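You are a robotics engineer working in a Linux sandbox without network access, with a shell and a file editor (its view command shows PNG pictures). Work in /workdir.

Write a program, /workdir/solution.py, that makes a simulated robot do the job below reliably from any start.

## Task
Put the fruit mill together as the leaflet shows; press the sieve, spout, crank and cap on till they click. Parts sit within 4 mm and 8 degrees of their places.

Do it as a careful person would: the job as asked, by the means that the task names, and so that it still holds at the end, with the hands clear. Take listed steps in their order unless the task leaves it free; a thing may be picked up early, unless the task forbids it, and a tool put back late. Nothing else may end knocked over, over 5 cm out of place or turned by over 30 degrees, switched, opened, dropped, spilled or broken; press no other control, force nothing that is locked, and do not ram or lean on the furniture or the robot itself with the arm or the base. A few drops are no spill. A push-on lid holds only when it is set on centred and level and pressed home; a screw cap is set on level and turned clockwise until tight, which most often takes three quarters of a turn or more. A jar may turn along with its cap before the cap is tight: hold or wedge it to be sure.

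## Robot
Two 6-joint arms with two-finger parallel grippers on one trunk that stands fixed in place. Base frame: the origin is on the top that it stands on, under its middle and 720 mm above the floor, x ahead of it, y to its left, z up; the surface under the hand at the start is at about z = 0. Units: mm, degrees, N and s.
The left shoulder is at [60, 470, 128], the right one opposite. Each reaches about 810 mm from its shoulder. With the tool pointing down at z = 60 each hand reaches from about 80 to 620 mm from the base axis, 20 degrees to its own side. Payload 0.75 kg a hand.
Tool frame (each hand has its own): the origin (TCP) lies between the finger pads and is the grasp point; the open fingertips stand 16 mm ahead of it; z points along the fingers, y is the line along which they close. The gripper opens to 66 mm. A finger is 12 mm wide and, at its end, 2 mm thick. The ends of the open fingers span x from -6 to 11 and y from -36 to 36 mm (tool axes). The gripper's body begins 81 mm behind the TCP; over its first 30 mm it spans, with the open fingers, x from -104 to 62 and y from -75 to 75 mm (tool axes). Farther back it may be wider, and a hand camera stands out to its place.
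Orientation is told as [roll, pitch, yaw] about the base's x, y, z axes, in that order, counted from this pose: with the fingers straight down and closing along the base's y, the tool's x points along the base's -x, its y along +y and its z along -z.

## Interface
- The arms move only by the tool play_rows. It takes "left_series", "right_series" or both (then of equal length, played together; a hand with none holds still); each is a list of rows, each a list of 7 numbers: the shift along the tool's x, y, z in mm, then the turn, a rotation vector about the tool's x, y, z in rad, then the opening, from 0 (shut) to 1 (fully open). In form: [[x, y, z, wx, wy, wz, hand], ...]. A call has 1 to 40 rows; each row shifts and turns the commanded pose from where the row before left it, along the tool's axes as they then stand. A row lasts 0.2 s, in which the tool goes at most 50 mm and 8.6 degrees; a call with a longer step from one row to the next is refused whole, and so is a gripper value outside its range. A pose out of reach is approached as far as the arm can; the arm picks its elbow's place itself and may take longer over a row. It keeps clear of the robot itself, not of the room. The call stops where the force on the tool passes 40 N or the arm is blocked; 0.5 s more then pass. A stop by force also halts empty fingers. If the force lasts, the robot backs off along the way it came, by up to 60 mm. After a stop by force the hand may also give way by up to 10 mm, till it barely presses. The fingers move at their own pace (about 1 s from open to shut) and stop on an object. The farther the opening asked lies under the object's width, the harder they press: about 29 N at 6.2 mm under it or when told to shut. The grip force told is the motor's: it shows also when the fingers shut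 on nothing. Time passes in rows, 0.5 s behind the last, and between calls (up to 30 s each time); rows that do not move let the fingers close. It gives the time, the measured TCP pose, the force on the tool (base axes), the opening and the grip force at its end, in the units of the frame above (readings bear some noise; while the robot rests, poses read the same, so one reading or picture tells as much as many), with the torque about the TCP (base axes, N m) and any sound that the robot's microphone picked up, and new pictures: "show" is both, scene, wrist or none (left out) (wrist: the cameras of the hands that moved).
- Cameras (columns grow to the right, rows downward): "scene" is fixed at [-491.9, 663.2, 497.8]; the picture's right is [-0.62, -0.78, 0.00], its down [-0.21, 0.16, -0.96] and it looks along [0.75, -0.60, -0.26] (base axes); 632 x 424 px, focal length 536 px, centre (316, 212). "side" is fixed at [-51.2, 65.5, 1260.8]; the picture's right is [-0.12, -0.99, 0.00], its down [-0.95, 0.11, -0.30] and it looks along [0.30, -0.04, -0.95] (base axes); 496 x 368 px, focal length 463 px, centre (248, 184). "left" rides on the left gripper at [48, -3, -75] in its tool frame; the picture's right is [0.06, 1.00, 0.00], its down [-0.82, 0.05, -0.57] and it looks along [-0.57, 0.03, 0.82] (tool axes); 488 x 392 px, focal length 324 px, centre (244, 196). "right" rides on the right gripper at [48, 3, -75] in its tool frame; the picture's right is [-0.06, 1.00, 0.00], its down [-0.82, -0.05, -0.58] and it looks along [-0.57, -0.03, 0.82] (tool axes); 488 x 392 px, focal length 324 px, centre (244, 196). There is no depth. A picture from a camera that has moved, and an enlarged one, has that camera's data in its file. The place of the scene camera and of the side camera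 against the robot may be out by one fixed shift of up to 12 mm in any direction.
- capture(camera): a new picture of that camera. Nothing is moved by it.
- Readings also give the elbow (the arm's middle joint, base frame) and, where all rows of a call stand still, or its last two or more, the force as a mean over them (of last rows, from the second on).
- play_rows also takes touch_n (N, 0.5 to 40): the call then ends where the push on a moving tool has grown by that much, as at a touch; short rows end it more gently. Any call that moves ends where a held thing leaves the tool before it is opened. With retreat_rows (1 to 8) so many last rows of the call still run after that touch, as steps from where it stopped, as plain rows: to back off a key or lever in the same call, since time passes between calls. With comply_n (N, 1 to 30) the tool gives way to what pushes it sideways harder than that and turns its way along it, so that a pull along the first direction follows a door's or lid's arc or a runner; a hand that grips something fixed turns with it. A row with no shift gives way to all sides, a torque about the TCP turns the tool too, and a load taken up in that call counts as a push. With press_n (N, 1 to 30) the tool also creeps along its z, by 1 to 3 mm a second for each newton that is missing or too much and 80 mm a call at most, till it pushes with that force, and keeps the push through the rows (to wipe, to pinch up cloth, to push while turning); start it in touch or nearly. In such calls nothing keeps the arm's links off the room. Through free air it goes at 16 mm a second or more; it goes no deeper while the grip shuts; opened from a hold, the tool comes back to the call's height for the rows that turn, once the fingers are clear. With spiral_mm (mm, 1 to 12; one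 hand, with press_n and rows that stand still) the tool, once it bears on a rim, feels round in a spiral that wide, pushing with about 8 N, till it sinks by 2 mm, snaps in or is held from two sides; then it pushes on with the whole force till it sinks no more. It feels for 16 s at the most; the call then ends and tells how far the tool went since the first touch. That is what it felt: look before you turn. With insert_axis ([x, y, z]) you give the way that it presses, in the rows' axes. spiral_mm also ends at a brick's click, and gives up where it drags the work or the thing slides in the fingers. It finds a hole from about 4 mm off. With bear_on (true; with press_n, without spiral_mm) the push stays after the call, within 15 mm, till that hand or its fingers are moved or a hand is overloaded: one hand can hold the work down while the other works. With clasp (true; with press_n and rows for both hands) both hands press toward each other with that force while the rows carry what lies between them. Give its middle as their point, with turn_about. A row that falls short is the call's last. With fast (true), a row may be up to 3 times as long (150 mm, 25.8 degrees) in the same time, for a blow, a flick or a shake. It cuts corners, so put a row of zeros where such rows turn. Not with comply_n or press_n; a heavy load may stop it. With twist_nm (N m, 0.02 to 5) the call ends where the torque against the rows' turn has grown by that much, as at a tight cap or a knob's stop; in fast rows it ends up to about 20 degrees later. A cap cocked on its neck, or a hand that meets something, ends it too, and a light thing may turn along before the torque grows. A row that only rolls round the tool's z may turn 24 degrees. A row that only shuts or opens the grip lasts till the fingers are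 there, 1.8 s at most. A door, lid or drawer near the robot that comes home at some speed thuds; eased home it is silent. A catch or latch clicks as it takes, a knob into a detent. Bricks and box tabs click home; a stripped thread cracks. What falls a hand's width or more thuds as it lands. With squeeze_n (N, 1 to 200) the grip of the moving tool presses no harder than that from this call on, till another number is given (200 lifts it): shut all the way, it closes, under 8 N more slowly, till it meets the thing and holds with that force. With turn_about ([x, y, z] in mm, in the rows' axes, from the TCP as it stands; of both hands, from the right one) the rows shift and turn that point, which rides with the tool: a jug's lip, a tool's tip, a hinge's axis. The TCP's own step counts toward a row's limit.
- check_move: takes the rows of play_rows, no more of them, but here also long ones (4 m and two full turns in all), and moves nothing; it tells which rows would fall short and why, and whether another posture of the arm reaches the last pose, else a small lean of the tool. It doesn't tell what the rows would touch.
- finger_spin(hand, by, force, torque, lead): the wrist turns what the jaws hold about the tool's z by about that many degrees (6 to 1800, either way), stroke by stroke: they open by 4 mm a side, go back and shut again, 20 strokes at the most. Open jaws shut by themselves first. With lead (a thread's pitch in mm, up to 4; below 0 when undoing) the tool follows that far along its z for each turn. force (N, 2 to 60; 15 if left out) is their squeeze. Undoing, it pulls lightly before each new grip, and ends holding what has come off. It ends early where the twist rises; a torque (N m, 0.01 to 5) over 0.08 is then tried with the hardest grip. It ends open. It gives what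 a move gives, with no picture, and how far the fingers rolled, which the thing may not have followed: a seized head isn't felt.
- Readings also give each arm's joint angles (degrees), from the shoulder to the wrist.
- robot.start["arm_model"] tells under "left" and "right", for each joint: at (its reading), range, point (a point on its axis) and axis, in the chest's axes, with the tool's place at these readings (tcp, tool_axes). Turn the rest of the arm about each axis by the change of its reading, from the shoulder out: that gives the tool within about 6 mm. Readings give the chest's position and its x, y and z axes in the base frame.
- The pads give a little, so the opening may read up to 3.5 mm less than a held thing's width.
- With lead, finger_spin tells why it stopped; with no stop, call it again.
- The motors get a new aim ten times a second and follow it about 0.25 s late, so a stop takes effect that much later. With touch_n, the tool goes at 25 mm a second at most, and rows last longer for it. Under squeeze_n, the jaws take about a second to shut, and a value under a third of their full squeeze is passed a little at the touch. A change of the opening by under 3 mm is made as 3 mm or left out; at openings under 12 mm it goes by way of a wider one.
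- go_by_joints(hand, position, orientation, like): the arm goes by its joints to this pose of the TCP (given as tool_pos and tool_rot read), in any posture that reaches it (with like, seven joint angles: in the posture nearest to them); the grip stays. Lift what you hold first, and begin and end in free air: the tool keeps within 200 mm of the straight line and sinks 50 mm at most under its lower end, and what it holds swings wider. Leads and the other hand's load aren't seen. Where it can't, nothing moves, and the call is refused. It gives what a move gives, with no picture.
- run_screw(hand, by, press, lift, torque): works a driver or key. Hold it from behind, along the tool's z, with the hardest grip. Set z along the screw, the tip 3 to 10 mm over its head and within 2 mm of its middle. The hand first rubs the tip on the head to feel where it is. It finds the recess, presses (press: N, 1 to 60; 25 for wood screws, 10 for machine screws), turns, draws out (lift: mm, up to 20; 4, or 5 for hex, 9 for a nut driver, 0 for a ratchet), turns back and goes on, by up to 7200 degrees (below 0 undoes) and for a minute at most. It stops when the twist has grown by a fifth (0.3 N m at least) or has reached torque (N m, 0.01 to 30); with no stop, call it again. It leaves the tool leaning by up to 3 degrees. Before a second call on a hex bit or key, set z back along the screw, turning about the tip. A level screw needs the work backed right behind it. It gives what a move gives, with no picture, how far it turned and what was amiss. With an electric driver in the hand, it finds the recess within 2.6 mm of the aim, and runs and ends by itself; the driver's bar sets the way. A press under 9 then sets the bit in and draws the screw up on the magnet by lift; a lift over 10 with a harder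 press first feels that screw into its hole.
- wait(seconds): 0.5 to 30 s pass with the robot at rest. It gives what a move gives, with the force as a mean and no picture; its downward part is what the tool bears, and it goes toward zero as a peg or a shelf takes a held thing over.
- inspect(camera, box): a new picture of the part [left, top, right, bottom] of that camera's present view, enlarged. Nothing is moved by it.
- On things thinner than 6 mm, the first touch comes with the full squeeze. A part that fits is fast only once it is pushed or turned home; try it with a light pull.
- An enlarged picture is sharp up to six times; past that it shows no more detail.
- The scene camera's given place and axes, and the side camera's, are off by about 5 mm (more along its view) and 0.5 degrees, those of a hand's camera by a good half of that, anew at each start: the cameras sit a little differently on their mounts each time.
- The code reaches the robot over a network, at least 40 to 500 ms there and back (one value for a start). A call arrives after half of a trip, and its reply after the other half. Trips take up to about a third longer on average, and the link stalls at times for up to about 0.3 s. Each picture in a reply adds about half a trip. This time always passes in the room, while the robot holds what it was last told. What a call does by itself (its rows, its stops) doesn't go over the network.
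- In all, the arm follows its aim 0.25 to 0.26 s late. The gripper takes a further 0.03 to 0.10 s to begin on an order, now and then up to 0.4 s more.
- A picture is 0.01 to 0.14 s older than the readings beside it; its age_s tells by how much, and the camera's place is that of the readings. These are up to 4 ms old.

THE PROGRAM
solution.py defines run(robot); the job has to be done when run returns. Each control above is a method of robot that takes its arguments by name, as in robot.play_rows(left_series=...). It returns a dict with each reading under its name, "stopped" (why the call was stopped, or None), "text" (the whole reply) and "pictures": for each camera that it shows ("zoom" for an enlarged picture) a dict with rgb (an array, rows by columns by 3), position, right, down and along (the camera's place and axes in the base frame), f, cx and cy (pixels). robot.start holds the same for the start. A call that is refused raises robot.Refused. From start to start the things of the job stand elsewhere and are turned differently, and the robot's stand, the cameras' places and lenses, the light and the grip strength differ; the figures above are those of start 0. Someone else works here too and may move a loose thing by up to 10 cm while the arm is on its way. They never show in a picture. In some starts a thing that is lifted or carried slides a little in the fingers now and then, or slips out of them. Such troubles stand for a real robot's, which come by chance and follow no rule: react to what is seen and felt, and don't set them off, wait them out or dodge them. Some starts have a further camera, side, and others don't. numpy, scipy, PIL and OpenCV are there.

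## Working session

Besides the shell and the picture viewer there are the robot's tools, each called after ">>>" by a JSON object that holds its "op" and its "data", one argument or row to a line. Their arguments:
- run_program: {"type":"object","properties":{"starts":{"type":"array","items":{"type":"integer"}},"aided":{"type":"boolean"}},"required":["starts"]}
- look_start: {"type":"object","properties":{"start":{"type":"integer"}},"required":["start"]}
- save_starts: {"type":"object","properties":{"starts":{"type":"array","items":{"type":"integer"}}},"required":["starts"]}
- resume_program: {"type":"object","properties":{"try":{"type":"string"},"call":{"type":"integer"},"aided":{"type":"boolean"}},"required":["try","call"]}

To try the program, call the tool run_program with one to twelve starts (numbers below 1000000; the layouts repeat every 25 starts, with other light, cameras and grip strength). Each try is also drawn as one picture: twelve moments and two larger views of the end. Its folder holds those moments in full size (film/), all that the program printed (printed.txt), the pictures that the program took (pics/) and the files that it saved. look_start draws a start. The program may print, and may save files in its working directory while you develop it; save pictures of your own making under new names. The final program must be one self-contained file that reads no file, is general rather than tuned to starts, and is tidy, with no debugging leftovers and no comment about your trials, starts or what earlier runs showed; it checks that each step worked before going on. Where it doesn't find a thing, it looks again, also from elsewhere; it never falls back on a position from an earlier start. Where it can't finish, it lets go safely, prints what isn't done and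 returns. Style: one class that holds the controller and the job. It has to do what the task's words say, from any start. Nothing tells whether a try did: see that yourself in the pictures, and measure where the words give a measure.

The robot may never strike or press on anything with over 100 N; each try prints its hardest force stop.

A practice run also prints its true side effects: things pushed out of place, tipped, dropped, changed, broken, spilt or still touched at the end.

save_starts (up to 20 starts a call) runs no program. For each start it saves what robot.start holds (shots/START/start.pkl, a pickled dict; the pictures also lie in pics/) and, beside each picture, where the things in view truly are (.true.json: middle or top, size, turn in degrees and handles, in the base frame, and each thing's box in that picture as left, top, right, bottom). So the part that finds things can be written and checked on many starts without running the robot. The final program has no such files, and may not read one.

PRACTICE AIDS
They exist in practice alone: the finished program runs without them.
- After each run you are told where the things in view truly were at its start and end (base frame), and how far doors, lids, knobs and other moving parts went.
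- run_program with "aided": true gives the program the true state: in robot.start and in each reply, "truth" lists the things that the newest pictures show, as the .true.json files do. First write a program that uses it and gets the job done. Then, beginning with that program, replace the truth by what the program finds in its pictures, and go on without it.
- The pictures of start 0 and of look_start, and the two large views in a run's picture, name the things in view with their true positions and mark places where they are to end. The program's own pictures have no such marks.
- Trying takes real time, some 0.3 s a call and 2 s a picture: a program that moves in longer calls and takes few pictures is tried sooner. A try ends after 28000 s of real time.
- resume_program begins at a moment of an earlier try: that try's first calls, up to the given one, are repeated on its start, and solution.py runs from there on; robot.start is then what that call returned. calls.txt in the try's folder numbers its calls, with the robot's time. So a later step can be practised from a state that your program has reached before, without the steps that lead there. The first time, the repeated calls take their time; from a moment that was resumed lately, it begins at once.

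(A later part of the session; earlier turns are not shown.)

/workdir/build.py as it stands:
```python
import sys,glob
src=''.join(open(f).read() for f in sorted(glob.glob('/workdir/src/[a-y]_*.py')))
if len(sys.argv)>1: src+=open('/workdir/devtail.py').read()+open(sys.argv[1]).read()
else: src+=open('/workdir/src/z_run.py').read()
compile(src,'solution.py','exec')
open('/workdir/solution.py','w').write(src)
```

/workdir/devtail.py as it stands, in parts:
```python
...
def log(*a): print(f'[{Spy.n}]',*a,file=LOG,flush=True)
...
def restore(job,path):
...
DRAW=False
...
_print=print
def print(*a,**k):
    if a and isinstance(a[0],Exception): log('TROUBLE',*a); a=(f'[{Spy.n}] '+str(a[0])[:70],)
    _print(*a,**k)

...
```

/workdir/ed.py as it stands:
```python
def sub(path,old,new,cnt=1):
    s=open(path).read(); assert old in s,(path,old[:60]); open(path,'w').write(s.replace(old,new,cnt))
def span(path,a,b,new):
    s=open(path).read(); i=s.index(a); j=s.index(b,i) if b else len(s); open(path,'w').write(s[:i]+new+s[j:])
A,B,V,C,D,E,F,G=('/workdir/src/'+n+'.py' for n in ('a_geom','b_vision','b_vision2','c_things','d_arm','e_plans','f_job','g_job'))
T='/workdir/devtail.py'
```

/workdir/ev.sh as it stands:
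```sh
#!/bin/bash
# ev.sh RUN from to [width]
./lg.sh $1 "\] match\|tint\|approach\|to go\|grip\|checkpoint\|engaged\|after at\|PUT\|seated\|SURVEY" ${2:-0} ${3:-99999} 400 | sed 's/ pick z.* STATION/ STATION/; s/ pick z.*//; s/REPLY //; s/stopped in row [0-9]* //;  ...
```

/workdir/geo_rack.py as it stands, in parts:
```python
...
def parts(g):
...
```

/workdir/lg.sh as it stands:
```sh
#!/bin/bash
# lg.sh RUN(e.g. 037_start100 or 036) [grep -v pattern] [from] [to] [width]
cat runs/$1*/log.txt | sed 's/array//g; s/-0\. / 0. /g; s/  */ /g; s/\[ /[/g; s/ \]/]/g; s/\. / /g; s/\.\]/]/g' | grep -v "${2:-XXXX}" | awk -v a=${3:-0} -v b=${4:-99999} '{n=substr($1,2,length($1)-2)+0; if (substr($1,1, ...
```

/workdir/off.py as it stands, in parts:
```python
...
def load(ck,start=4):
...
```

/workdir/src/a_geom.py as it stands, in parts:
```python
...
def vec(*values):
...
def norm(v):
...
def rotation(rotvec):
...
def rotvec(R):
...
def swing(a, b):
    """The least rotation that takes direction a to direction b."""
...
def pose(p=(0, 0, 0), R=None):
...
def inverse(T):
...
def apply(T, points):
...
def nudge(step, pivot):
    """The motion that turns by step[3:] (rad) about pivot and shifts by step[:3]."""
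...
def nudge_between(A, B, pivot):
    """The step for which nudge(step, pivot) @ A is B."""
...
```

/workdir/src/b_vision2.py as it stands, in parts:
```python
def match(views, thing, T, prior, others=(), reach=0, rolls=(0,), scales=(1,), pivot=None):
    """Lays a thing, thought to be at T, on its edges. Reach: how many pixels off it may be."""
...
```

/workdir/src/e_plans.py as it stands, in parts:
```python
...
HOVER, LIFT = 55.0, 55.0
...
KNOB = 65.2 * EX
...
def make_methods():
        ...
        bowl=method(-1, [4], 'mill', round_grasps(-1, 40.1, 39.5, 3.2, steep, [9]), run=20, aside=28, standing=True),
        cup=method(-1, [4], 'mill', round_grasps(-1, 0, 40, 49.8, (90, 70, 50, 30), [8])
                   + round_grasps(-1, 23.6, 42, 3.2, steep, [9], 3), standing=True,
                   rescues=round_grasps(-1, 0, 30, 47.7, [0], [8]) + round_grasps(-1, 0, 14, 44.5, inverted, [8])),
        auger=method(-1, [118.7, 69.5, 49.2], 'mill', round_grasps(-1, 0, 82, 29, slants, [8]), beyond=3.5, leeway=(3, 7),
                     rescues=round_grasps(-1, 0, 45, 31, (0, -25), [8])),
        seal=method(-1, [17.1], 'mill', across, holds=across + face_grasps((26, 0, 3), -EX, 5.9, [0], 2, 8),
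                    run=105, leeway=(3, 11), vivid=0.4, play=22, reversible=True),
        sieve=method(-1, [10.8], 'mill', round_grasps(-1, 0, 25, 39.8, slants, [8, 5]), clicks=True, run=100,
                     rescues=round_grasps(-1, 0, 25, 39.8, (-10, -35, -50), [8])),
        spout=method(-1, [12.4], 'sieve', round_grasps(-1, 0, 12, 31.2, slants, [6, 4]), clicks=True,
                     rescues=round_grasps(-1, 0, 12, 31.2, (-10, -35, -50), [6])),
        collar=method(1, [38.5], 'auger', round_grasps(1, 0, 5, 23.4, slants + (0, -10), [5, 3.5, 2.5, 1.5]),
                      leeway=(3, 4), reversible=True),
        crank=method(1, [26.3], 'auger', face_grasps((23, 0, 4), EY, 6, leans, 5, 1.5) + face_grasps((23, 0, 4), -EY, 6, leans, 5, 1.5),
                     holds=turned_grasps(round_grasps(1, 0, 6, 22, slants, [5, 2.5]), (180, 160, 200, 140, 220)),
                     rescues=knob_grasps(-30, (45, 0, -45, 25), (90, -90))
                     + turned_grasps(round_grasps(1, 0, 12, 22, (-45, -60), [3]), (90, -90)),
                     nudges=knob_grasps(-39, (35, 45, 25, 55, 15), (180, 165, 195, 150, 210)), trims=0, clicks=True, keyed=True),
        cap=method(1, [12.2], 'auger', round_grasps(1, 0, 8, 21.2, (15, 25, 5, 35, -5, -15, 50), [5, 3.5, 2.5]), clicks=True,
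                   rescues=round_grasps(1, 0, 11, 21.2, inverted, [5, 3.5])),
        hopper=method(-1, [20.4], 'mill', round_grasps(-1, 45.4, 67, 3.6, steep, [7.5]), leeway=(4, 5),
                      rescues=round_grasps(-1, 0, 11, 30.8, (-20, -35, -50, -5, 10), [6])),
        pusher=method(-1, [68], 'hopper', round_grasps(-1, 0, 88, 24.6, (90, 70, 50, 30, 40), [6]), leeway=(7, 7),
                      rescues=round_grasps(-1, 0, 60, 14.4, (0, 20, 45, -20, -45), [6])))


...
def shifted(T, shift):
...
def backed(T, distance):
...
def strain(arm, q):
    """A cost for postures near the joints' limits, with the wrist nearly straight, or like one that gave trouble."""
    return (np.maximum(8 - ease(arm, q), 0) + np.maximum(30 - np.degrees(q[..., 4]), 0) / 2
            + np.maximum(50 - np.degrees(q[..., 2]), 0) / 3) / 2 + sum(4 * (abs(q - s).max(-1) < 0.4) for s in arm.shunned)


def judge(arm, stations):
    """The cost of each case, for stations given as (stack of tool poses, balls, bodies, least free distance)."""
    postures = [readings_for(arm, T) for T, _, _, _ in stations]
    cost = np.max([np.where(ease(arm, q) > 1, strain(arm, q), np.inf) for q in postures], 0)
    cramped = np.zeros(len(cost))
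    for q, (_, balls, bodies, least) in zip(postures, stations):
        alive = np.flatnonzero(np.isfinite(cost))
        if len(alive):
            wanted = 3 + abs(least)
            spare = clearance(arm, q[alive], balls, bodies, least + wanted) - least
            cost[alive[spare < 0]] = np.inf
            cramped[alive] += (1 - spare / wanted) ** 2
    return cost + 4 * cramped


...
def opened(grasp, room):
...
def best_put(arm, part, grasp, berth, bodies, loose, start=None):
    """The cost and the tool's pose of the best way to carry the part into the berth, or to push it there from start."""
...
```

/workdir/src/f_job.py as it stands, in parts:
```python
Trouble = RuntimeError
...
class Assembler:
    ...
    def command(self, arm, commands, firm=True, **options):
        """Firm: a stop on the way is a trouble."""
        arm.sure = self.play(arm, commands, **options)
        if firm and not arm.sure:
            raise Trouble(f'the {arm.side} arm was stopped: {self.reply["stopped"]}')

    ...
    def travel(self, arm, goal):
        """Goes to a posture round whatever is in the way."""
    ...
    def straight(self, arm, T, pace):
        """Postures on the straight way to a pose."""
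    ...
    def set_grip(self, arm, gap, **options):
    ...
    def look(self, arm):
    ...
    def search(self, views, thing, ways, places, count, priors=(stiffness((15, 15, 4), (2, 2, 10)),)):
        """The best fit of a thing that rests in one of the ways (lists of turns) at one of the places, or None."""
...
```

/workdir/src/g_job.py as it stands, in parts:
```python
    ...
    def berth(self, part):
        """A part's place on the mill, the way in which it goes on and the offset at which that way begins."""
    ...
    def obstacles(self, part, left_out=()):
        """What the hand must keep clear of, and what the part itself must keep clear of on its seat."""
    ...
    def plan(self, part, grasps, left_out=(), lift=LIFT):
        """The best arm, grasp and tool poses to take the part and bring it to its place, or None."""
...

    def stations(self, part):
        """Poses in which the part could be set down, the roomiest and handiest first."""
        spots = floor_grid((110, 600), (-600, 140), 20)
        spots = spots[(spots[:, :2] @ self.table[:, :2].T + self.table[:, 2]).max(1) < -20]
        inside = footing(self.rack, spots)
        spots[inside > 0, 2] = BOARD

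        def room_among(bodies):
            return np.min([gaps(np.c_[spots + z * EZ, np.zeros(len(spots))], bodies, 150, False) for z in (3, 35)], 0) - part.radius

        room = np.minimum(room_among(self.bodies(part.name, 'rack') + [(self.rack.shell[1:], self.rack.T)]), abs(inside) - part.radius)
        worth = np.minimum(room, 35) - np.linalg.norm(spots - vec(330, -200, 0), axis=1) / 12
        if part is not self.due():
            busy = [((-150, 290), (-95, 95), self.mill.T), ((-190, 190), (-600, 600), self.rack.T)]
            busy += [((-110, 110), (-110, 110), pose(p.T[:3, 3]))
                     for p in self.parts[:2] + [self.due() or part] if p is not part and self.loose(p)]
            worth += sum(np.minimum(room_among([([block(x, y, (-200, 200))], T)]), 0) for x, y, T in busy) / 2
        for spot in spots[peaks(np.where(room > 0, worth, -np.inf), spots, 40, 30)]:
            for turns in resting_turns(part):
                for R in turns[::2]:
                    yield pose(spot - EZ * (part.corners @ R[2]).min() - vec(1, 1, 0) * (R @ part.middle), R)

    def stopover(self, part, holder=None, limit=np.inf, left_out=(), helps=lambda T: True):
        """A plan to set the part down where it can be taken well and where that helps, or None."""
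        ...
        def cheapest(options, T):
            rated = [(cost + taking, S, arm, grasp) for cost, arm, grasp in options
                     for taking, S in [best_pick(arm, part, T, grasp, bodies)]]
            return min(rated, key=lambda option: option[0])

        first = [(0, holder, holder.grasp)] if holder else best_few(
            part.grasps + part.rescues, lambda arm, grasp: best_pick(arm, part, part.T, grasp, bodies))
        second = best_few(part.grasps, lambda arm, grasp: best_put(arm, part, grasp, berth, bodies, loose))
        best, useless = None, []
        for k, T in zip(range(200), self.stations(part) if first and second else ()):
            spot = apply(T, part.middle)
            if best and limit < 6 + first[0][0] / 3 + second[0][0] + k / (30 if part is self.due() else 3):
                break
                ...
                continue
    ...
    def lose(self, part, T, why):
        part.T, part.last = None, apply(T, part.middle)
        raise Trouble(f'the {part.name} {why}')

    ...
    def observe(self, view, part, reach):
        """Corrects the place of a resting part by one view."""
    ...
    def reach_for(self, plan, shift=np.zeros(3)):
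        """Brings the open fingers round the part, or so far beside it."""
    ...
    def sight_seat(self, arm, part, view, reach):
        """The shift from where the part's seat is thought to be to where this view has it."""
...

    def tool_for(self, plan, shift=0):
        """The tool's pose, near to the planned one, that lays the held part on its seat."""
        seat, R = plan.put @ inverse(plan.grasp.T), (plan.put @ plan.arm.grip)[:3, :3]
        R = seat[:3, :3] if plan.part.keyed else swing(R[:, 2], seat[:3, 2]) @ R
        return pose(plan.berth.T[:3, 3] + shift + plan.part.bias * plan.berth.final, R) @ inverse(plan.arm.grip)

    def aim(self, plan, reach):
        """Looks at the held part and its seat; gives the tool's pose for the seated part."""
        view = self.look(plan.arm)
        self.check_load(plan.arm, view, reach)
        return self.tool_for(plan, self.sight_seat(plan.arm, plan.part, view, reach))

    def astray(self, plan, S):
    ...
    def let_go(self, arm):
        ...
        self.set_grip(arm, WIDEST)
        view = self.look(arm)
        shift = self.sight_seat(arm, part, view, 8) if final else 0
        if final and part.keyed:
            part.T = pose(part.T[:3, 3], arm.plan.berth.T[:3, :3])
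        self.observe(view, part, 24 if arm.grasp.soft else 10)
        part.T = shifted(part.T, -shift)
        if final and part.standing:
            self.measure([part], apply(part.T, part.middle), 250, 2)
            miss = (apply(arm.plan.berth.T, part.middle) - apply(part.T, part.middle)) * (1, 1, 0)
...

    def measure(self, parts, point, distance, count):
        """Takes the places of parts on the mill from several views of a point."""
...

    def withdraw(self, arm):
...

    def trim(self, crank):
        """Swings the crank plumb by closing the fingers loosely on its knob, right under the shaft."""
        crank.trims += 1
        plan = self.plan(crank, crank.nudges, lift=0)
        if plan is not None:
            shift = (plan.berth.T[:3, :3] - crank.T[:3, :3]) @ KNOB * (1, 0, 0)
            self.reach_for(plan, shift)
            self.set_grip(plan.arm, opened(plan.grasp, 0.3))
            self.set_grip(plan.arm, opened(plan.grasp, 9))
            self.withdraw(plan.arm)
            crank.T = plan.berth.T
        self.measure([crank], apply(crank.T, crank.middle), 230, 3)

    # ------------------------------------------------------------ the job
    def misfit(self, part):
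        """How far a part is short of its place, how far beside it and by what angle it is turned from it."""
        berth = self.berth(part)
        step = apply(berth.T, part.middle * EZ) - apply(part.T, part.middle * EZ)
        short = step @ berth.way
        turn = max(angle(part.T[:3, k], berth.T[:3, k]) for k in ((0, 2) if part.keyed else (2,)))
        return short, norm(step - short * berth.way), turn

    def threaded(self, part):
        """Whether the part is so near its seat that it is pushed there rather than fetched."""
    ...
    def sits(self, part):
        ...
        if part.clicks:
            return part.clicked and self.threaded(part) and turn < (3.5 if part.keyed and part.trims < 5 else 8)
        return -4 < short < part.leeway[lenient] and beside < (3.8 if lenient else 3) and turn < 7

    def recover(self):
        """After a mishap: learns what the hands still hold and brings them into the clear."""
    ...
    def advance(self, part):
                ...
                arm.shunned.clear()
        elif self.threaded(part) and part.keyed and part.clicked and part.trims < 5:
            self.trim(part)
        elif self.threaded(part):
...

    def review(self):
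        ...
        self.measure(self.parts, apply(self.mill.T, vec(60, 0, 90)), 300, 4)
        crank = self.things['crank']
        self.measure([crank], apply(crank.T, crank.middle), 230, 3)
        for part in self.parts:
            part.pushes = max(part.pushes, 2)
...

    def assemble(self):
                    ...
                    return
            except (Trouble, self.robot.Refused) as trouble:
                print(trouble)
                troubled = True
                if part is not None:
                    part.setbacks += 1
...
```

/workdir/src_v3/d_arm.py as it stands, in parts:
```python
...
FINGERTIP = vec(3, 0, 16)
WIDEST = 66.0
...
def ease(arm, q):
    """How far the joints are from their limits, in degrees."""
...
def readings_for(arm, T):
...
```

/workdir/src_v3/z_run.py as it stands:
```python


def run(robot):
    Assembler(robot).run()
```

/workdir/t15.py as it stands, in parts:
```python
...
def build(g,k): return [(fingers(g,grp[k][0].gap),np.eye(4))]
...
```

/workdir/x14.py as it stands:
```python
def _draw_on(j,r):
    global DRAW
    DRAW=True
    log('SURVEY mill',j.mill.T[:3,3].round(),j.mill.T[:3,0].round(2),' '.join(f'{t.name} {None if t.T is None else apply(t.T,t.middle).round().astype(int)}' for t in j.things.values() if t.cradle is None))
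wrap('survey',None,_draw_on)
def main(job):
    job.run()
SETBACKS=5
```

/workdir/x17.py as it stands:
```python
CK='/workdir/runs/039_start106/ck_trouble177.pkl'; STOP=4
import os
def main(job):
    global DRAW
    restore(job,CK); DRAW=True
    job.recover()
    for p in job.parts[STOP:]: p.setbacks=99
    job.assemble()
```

View /workdir/pics/m.png

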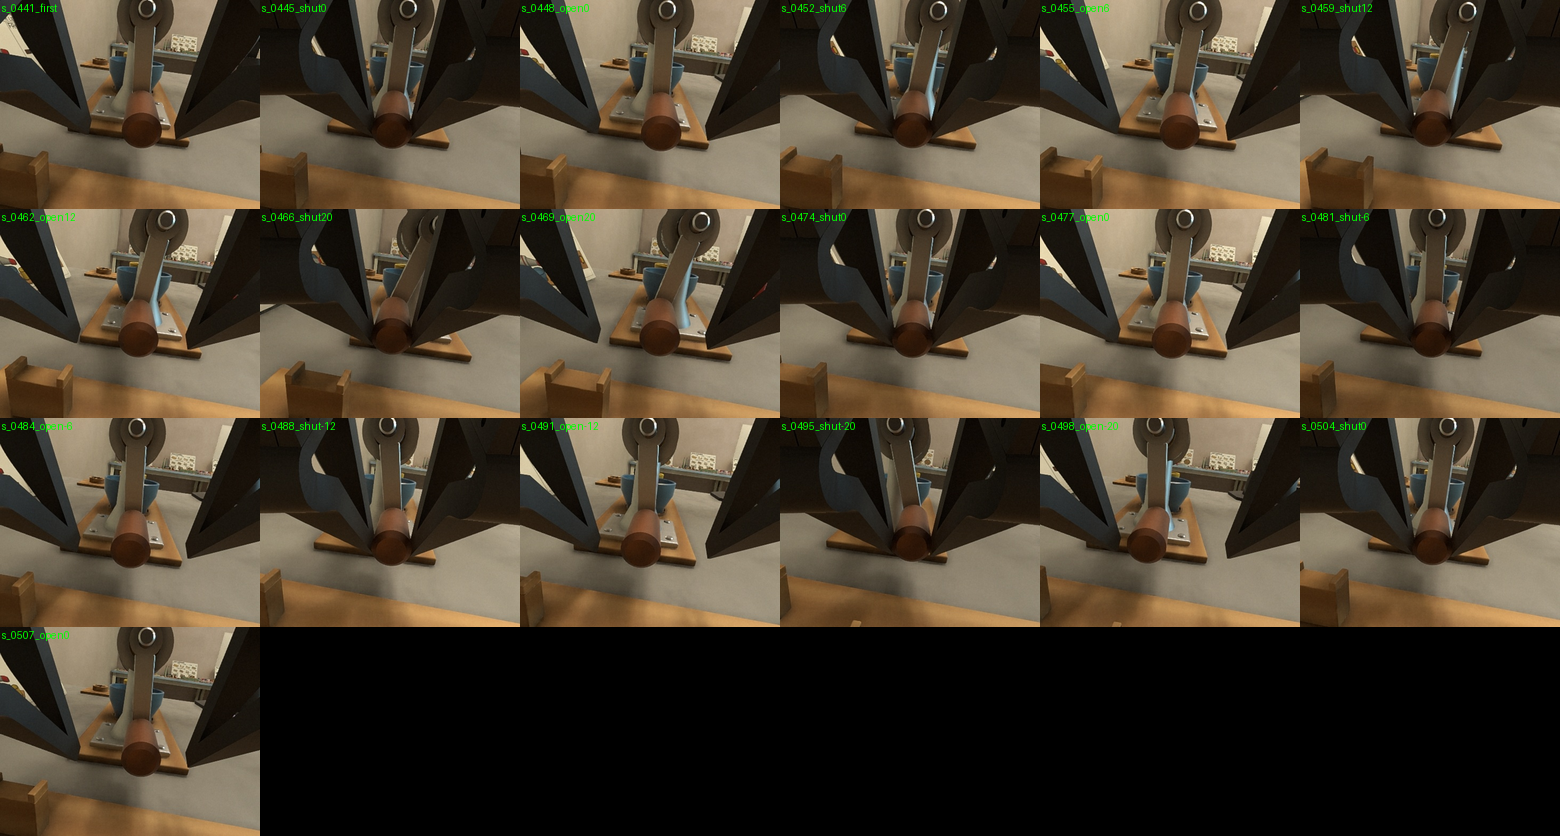

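```bash
cd /workdir && python3 build.py x14.py && cat > t44.py <<'E'
exec(open('/workdir/off.py').read())
j=load('/workdir/runs/049_start153/ck_trouble357.pkl',3); arm=j.arms['left']; part=arm.load; plan=arm.plan
dq=lambda T: np.degrees(readings_for(arm,T)).round(1)
_print('put',dq(plan.put),'tool_for',dq(j.tool_for(plan)),'grasp cost',plan.grasp.cost, 'final',plan.berth.final)
_print('slide',nudge_between(plan.put,j.tool_for(plan),apply(plan.put,FINGERTIP)))
for d in (0,12,21,28,37): _print(d,dq(shifted(j.tool_for(plan),-d*plan.berth.way)))
g=Bag(**{**vars(arm.grasp),'T':inverse(arm.grip)})
c,S=best_put(arm,part,g,j.berth(part),*j.obstacles(part)); _print('best_put',c,dq(S))
p=j.stopover(part,arm); _print(p and p.cost)
_print('err',np.degrees(arm.error[:6]))
E
python3 t44.py; grep -a "cap: " runs/049_start153/log.txt
```

```text
put [-64.6  43.   49.6   5.6  56.9  27. ] tool_for [-67.9  62.3  11.   14.8  93.5  24.1] grasp cost 2.5 final True
slide [ 0.46 -0.9  -1.08  0.3  -0.    0.14]
0 [-67.9  62.3  11.   14.8  93.5  24.1]
12 [-67.5  62.1  11.   14.7  93.6  24.5]
21 [-67.2  61.8  11.   14.6  93.8  24.9]
28 [-66.9  61.7  11.   14.6  93.9  25.2]
37 [-66.6  55.2  23.6  14.5  87.9  23.8]
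best_put inf [-47.5  80.1  11.  -90.5 126.8   1.3]
None
err [-1.25  0.23  0.5   1.73 -1.11 -0.35]
[327] cap: left cost 15.8 g2.5 w21.2 d2.5 pick z[ 0.  -0.4 -0.9] x[-0.   0.9 -0.4] put z[ 0.3 -0.4 -0.9] x[ 0.2  0.9 -0.4]
```

```bash
cd /workdir && cat > st1.py <<'E'
import re,glob,sys
part=sys.argv[1]
for f in sorted(glob.glob('/workdir/runs/04[3-9]_*/log.txt')+glob.glob('/workdir/runs/0[5-9]*/log.txt')):
    if len(sys.argv)>2 and f.split('/')[-2]<sys.argv[2]: continue
    L=open(f,errors='ignore').read().split('\n'); on=False; out=[]; rot=''
    for l in L:
        m=re.match(r'\[\d+\] (\w+): (left|right) cost ([\d.]+) g[\d.]+ w[\d.]+ d([\d.]+).*put z\[(.*?)\]',l)
        if m:
            on=m[1]==part
            if on: out.append(f"{m[2][0]}{float(m[3]):.0f} d{m[4]} z{','.join(m[5].split())}")
        if on:
            m=re.search(rf'match {part} [\d.]+ \d+ \[(.*?)\] \[(.*?)\]',l)
            if m:
                r=float(m[2].split()[0]); rot=f'({r:.0f})' if abs(r)>1.5 else ''
            m=re.search(r'to go (\S+)',l)
            if m and float(m[1])<float(sys.argv[3] if len(sys.argv)>3 else 18): out.append(f'{float(m[1]):.0f}{rot}')
            m=re.search(r'\] press (.*) side.*drag (\d+)',l)
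            if m: out.append(f"P{len(m[1].split())-2}{'!' if '!' in m[1] else ''}{'POP' if 'POP' in m[1] else ''} dr{m[2]}")
    if out: print(f.split('/')[-2].replace('start',''),' '.join(out))
E
python3 st1.py cap
```

```text
043_107 l10 d2.5 z0.2,-0.3,-1. 4 P5! dr25
043_108 l10 d2.5 z0.2,-0.3,-1. 6 P6! dr25
043_109 l15 d2.5 z0.3,-0.4,-0.9 5 P10! dr31
043_112 l10 d2.5 z0.2,-0.3,-1. 4 P7! dr26
043_115 l11 d2.5 z0.,-0.4,-0.9 13 6 P7! dr24
043_118 r6 d3.5 z0.,0.1,-1. 5 P8! dr9
046_110 l12 d2.5 z0.3,-0.3,-0.9 12(-3) 10(-9) 11 8 P8! dr47
046_116 r14 d2.5 z0.,0.3,-1. 5 P8! dr11
046_119 r14 d2.5 z-0.,0.3,-1. 8 P11! dr11
046_122 r8 d2.5 z0.,0.3,-1. 5 P7! dr10
046_124 l10 d2.5 z0.2,-0.3,-1. 6(-4) P5! dr29
046_140 l11 d2.5 z-0.,-0.4,-0.9 5 P4! dr26
047_120 l10 d2.5 z0.,-0.3,-1. 4 P7! dr28
047_127 r14 d2.5 z0.,0.3,-1. 7 P9! dr11
048_129 r15 d2.5 z0.,0.3,-1. 6 P9! dr11
048_136 l10 d2.5 z0.2,-0.3,-1. 6 P9! dr25
048_138 l10 d2.5 z0.2,-0.3,-1. 8 P9! dr25
048_139 l10 d2.5 z-0.,-0.4,-0.9 4 P6! dr20
048_142 l10 d2.5 z0.2,-0.3,-1. 6 P8! dr26
048_146 l15 d2.5 z0.3,-0.4,-0.9 6 P3! dr29
049_148 r5 d3.5 z0.,0.1,-1. 6 P9! dr11
049_150 r12 d2.5 z-0.,0.3,-1. 6 P10! dr11
049_151 l12 d2.5 z0.,-0.4,-0.9 6 P8! dr26
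049_153 l16 d2.5 z0.3,-0.4,-0.9 14(-6) 7(-8)
049_161 l10 d2.5 z0.2,-0.3,-1. 6 P8! dr25
049_167 l10 d2.5 z0.2,-0.3,-1. 7 P9! dr26
```

```bash
cd /workdir && python3 - <<'E'
from ed import *
span(G,'    def tool_for(self, plan, shift=0):','    def aim(','''    def tool_for(self, plan, shift=0):
        """The tool's pose, near to the planned one, that lays the held part on its seat.

        A slant of the part in the fingers is made good as far as the arm can; the seat sets the rest straight."""
        arm, seat, R = plan.arm, plan.put @ inverse(plan.grasp.T), (plan.put @ plan.arm.grip)[:3, :3]
        turn = rotvec(seat[:3, :3] @ R.T if plan.part.keyed else swing(R[:, 2], seat[:3, 2]))
        T = pose(plan.berth.T[:3, 3] + shift + plan.part.bias * plan.berth.final, rotation(turn) @ R)
        left = np.array([0, 0.2, 0.4, 0.6])
        S = np.array([nudge(np.r_[0, 0, 0, -share * turn], apply(T, plan.part.lead)) @ T @ inverse(arm.grip) for share in left])
        return S[np.argmin(strain(arm, readings_for(arm, S)) + left * np.degrees(norm(turn)))]

''')
sub(E,'''    """A cost for postures near the joints' limits, with the wrist nearly straight, or like one that gave trouble."""
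    return (np.maximum(8 - ease(arm, q), 0) + np.maximum(30 - np.degrees(q[..., 4]), 0) / 2
            + np.maximum(50 - np.degrees(q[..., 2]), 0) / 3) / 2 + sum(4 * (abs(q - s).max(-1) < 0.4) for s in arm.shunned)
''','''    """A cost for postures near the joints' limits, or with the wrist or the elbow nearly straight."""
    return (np.maximum(8 - ease(arm, q), 0) + np.maximum(30 - np.degrees(q[..., 4]), 0) / 2
            + np.maximum(50 - np.degrees(q[..., 2]), 0) / 3) / 2


def disfavour(arm, q):
    """A cost for postures like one that gave trouble."""
    return sum(4 * (abs(q - shunned).max(-1) < 0.4) for shunned in arm.shunned)
''')
sub(E,'strain(arm, q), np.inf) for q in postures], 0)','strain(arm, q) + disfavour(arm, q), np.inf) for q in postures], 0)')
sub(G,'''    def stations(self, part):
        """Poses in which the part could be set down, the roomiest and handiest first."""
''','''    def stations(self, part, arms):
        """Poses in which the part could be set down, the roomiest and handiest for these arms first."""
''')
sub(G,'''        worth = np.minimum(room, 35) - np.linalg.norm(spots - vec(330, -200, 0), axis=1) / 12
''','''        handiest = vec(330, np.mean([dict(right=-200, left=40)[arm.side] for arm in arms]), 0)
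        worth = np.minimum(room, 35) - np.linalg.norm(spots - handiest, axis=1) / 12
''')
sub(G,'''        best, useless = None, []
        for k, T in zip(range(200), self.stations(part) if first and second else ()):
''','''        if not first or not second:
            return None
        best, useless = None, []
        for k, T in zip(range(300), self.stations(part, (first[0][1], second[0][1]))):
''')
sub(G,'''        view = self.look(arm)
        shift = self.sight_seat(arm, part, view, 8) if final else 0
        if final and part.keyed:
            part.T = pose(part.T[:3, 3], arm.plan.berth.T[:3, :3])
        self.observe(view, part, 24 if arm.grasp.soft else 10)
        part.T = shifted(part.T, -shift)
        if final and part.standing:
''','''        if not final:
            self.observe(self.look(arm), part, 24 if arm.grasp.soft else 10)
            return
        self.examine(arm, part, 24 if arm.grasp.soft else 10)
        if part.standing:
''')
sub(G,'''    def measure(self, parts,''','''    def examine(self, arm, part, reach):
        """Takes the place of a part on the mill from where the hand is."""
        view = self.look(arm)
        shift = self.sight_seat(arm, part, view, 8)
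        if part.keyed:
            part.T = pose(part.T[:3, 3], self.berth(part).T[:3, :3])
        self.observe(view, part, reach)
        part.T = shifted(part.T, -shift)

    def measure(self, parts,''')
span(G,'    def trim(self, crank):','    # ------------------------------------------------------------ the job','''    def trim(self, crank):
        """Looks along the shaft and swings the crank plumb, by closing the fingers loosely on its knob.

        The crank has some play on the shaft and falls back a little, so it is swung too far, and farther each time."""
        plan, beyond = self.plan(crank, crank.nudges, lift=0), 0
        if plan is None:
            raise Trouble('there is no way to get at the crank')
        arm, aside = plan.arm, plan.berth.T[:3, 1]
        for nudges in range(6):
            self.set_grip(arm, WIDEST)
            self.travel(arm, readings_for(arm, backed(plan.put, HOVER)))
            self.examine(arm, crank, 24)
            off = -aside @ crank.T[:3, :3] @ KNOB
            if abs(off) < 4 or nudges == 5:
                break
            beyond = np.clip(beyond * (beyond * off > 0) + off / 2, -9, 9)
            self.reach_for(plan, (off + beyond) * aside)
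            for room in (0.3, 12):
                self.set_grip(arm, opened(plan.grasp, room))
            self.withdraw(arm)

''')
sub(G,'''turn < (3.5 if part.keyed and part.trims < 5 else 8)''','''turn < (6.5 if part.keyed else 8)''')
sub(G,'''        elif self.threaded(part) and part.keyed and part.clicked and part.trims < 5:
''','''        elif self.threaded(part) and part.keyed and part.clicked:
''')
sub(E,''' trims=0, clicks=True''',''' clicks=True''')
sub(G,'''        crank = self.things['crank']
        self.measure([crank], apply(crank.T, crank.middle), 230, 3)
''','''        self.trim(self.things['crank'])
''')
sub(F,'''f'the {arm.side} arm was stopped: {self.reply["stopped"]}')''','''f'the {arm.side} arm was stopped: {self.reply["stopped"] or "out of reach"}')''')
E
python3 build.py x14.py; python3 t44.py | tail -9
```

```text
slide [ 1.04 -1.72 -2.41  0.12 -0.    0.05]
0 [-66.   52.7  30.2   9.5  73.5  25. ]
12 [-65.6  47.7  39.7   9.6  69.   24.5]
21 [-65.2  44.7  45.2   9.6  66.4  24.4]
28 [-64.9  42.7  48.9   9.7  64.7  24.3]
37 [-64.5  40.3  53.2   9.7  62.7  24.3]
best_put inf [-47.5  80.1  11.  -90.5 126.8   1.3]
16.627034837094165
err [-1.25  0.23  0.5   1.73 -1.11 -0.35]
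```

```bash
cd /workdir && python3 - <<'E'
from ed import *
sub(G,'''        part.T, part.last = None, apply(T, part.middle)
''','''        part.T, part.last, part.done = None, apply(T, part.middle), False
''')
sub(G,'''            except (Trouble, self.robot.Refused) as trouble:
                print(trouble)
                troubled = True
''','''            except Exception as trouble:
                print(trouble)
                troubled = True
''')
sub(T,'''log('TROUBLE',*a); a=''','''log('TROUBLE',*a,'' if type(a[0]) is Trouble else 'BUG '+''.join(traceback.format_tb(a[0].__traceback__)[-3:])); a=''')
E
cat > mk.sh <<'E'
#!/bin/bash
# mk.sh RUN/ck STOP [RUN/ck STOP ...]
s="CKS=["; while [ $# -gt 0 ]; do s="$s('/workdir/runs/$1.pkl',$2),"; shift; shift; done
( echo "$s]"; cat x16.py ) > x17.py
python3 build.py x17.py
E
cat > x16.py <<'E'
def main(job):
    global DRAW
    CK,STOP=min(CKS,key=lambda c: sum(norm(a.q-job.arms[s].q) for s,a in pickle.load(open(c[0],'rb'))[1]['arms'].items()) if len(CKS)>1 else 0)
    restore(job,CK); DRAW=True; log('CK',CK)
    job.recover()
    for p in job.parts[STOP:]: p.setbacks=99
    job.assemble()
E
grep -a "checkpoint pusher" runs/049_start148/log.txt; ./mk.sh 049_start153/ck_trouble352 11 049_start148/ck_pusher 11; sed -n '/^def make_arm/,/^def /p' src/d_arm.py
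```

```text
[497] checkpoint pusher
def make_arm(side, start):
    aim = read_pose(start, side)
    shoulder = np.add(start['chest position'], start['arm_model'][side]['point'][1])
    return Bag(side=side, shoulder=shoulder, aim=aim, q=joints_for(shoulder, aim), opening=1.0, gap=WIDEST,
               mount=inverse(aim) @ make_view(start['pictures'][side]).T, error=np.zeros(12),
               expected=np.zeros(12), spread=np.r_[np.radians([1.5, 1.5, 1.5, 4, 4, 4]), [3] * 3, [0.006] * 3],
               lag=np.zeros(6), force=np.zeros(3), load=None, grip=None, grasp=None, plan=None, refuge=None, sure=True,
               shunned=[], adrift=False)


def tool_pose(arm, q=None):
```

```bash
cd /workdir && sed -i 's/^    CK,STOP=min/    job.note(job.robot.wait(seconds=0.5))\n    CK,STOP=min/' x16.py && ./mk.sh 049_start153/ck_trouble352 11 049_start148/ck_pusher 11
```

```text
(no output)
```

>>> {"op": "resume_program", "data": {
  "try": "049_start153",
  "call": 352
}}

```text
start 153: the program ran to its end; ended at 1019 s after 115 calls; force stops 0; side effects: none; picture: runs/051_start153/film.png
truly, at the start (base frame, mm): pulp bowl middle [134.0, -261.0, 24.0], turned -14.0 degrees; peel cup middle [249.0, -198.0, 26.0], turned 95.0 degrees; auger middle [217.0, 22.0, 40.0], turned -94.0 degrees; mill seal middle [385.0, 101.0, 40.0], turned -11.0 degrees; brass collar middle [371.0, 46.0, 40.0], turned -122.0 degrees; hopper middle [414.0, -481.0, 45.0], turned -53.0 degrees; pusher middle [457.0, -374.0, 49.0], turned 165.0 degrees; cone sieve middle [295.0, 74.0, 40.0], turned 90.0 degrees; peel spout middle [298.0, -26.0, 40.0], turned 90.0 degrees; crank middle [426.0, -27.0, 41.0], turned 2.0 degrees; crank cap middle [451.0, 58.0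, 40.0], turned 95.0 degrees; washer middle [245.0, 332.0, 19.0], turned -90.0 degrees; drain disc middle [330.0, 322.0, 13.0], turned -90.0 degrees; spindle middle [335.0, 207.0, 65.0], turned -90.0 degrees; press basket middle [295.0, 687.0, 38.0], turned -90.0 degrees; press handle middle [415.0, 312.0, 17.0], turned -90.0 degrees
truly, at the end (base frame, mm): pulp bowl middle [353.0, -265.0, 32.0], turned -121.0 degrees; peel cup middle [354.0, -342.0, 34.0], turned 35.0 degrees; auger middle [355.0, -206.0, 104.0], turned -180.0 degrees; mill seal middle [355.0, -217.0, 104.0], turned 0.0 degrees; brass collar middle [355.0, -143.0, 104.0], turned -180.0 degrees; hopper middle [355.0, -187.0, 168.0], turned -179.0 degrees; pusher middle [354.0, -188.0, 186.0], turned 86.0 degrees; cone sieve middle [355.0, -264.0, 105.0], turned 1.0 degrees; peel spout middle [355.0, -314.0, 105.0], turned 1.0 degrees; crank middle [354.0, -106.0, 72.0], turned -4.0 degrees; crank cap middle [355.0, -113.0, 104.0], turned -175.0 degrees; drying rack middle [344.0, 25.0, 17.0], turned -88.0 degrees; spindle middle [335.0, 207.0, 65.0], turned -90.0 degrees; wing nut middle [415.0, 204.0, 19.0], turned -90.0 degrees; wing nut middle [250.0, 204.0, 19.0], turned -90.0 degrees; leaflet middle [620.0, -196.0, 133.0], turned -88.0 degrees
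calls 466 real 180
```

>>> {"op": "resume_program", "data": {
  "try": "049_start148",
  "call": 497
}}

```text
start 148: the program ran to its end; ended at 1155 s after 26 calls; force stops 0; side effects: none; picture: runs/052_start148/film.png
truly, at the start (base frame, mm): pulp bowl middle [394.0, -444.0, 24.0], turned -105.0 degrees; peel cup middle [157.0, -269.0, 26.0], turned 115.0 degrees; auger middle [136.0, -71.0, 40.0], turned -88.0 degrees; mill seal middle [295.0, 25.0, 40.0], turned -5.0 degrees; brass collar middle [287.0, -31.0, 40.0], turned -117.0 degrees; hopper middle [569.0, -552.0, 37.0], turned -71.0 degrees; pusher middle [231.0, -368.0, 49.0], turned 16.0 degrees; cone sieve middle [209.0, -10.0, 40.0], turned 96.0 degrees; peel spout middle [222.0, -111.0, 40.0], turned 96.0 degrees; crank middle [349.0, -98.0, 41.0], turned 7.0 degrees; crank cap middle [365.0, -11.0, 40.0], turned 101.0 degrees; leaflet middle [584.0, 452.0, 133.0], turned -90.0 degrees; hopper holder middle [375.0, -555.0, 11.0], turned -90.0 degrees; juice pan middle [391.0, 652.0, 12.0], turned -90.0 degrees; press basket middle [245.0, 637.0, 38.0], turned -90.0 degrees; press handle middle [365.0, 262.0, 17.0], turned -90.0 degrees
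truly, at the end (base frame, mm): pulp bowl middle [305.0, -317.0, 32.0], turned 87.0 degrees; peel cup middle [304.0, -392.0, 34.0], turned -84.0 degrees; auger middle [305.0, -256.0, 104.0], turned 180.0 degrees; mill seal middle [305.0, -267.0, 104.0], turned 0.0 degrees; brass collar middle [305.0, -193.0, 104.0], turned -180.0 degrees; hopper middle [305.0, -237.0, 168.0], turned 98.0 degrees; pusher middle [306.0, -238.0, 186.0], turned 47.0 degrees; cone sieve middle [305.0, -314.0, 105.0], turned 3.0 degrees; peel spout middle [305.0, -364.0, 105.0], turned 1.0 degrees; crank middle [305.0, -156.0, 72.0], turned -16.0 degrees; crank cap middle [305.0, -163.0, 104.0], turned -1.0 degrees; drying rack middle [262.0, -55.0, 17.0], turned -83.0 degrees; spindle middle [285.0, 157.0, 65.0], turned -90.0 degrees; wing nut middle [365.0, 154.0, 19.0], turned -90.0 degrees; wing nut middle [200.0, 154.0, 19.0], turned -90.0 degrees; leaflet middle [570.0, -240.0, 133.0], turned -91.0 degrees
calls 522 real 33
```

```bash
cd /workdir; ./ev.sh 051_start153 0 999 140 | grep -v "SITS.*True \["; ./lg.sh 052_start148 "tint\|match mill" 505 530 130 | grep "crank\|grip\|approach"; python3 build.py x14.py
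```

```text
[352] CK /workdir/runs/049_start153/ck_trouble352.pkl
[364] cap: right cost 7.8 g1.2 w21.2 d5.0
[366] RESTATE [1.1 -0.1 0.3 -0.8 -0.4 0.5] False
[367] restated [0 0 0 0 0 0]
[396] None heard: snap
[397] press 13 6 7 9 11 12 11 8 11 12 19! -0 side [7.45 -6.8] drag 14
[401] hopper: right cost 0.7 g0.0 w3.6 d7.5
[427] pusher: right cost 0.7 g0.0 w24.6 d6.0
[506] match crank 0.22 113 [3.8 -0.1 2.2] [-0.3 -7 -0.6]
[507] grip 66.0 -> 65.9 0.1
[509] match crank 0.34 198 [3.6 0.9 1.1] [0.3 -6.9 0.4]
[510] grip 63.1 -> 63.0 0.0
[512] match crank 0.38 219 [-0.1 0.4 0.6] [0 0 0.2]
[513] approach 0.3/-0.2
[514] match crank 0.41 210 [-0.2 0.4 0.5] [0.3 0.2 -1]
[516] approach 0.4/1.5 0.3/-0.2
[517] grip 22.2 -> 22.3 0.0
[518] grip 45.6 -> 45.4 0.0
[520] grip 66.0 -> 65.9 0.1
[522] match crank 0.45 201 [-0.1 -0.6 -0.3] [0.2 0.4 -0.1]
[522] SITS crank True [-0.4 0.9 0.5] True
```

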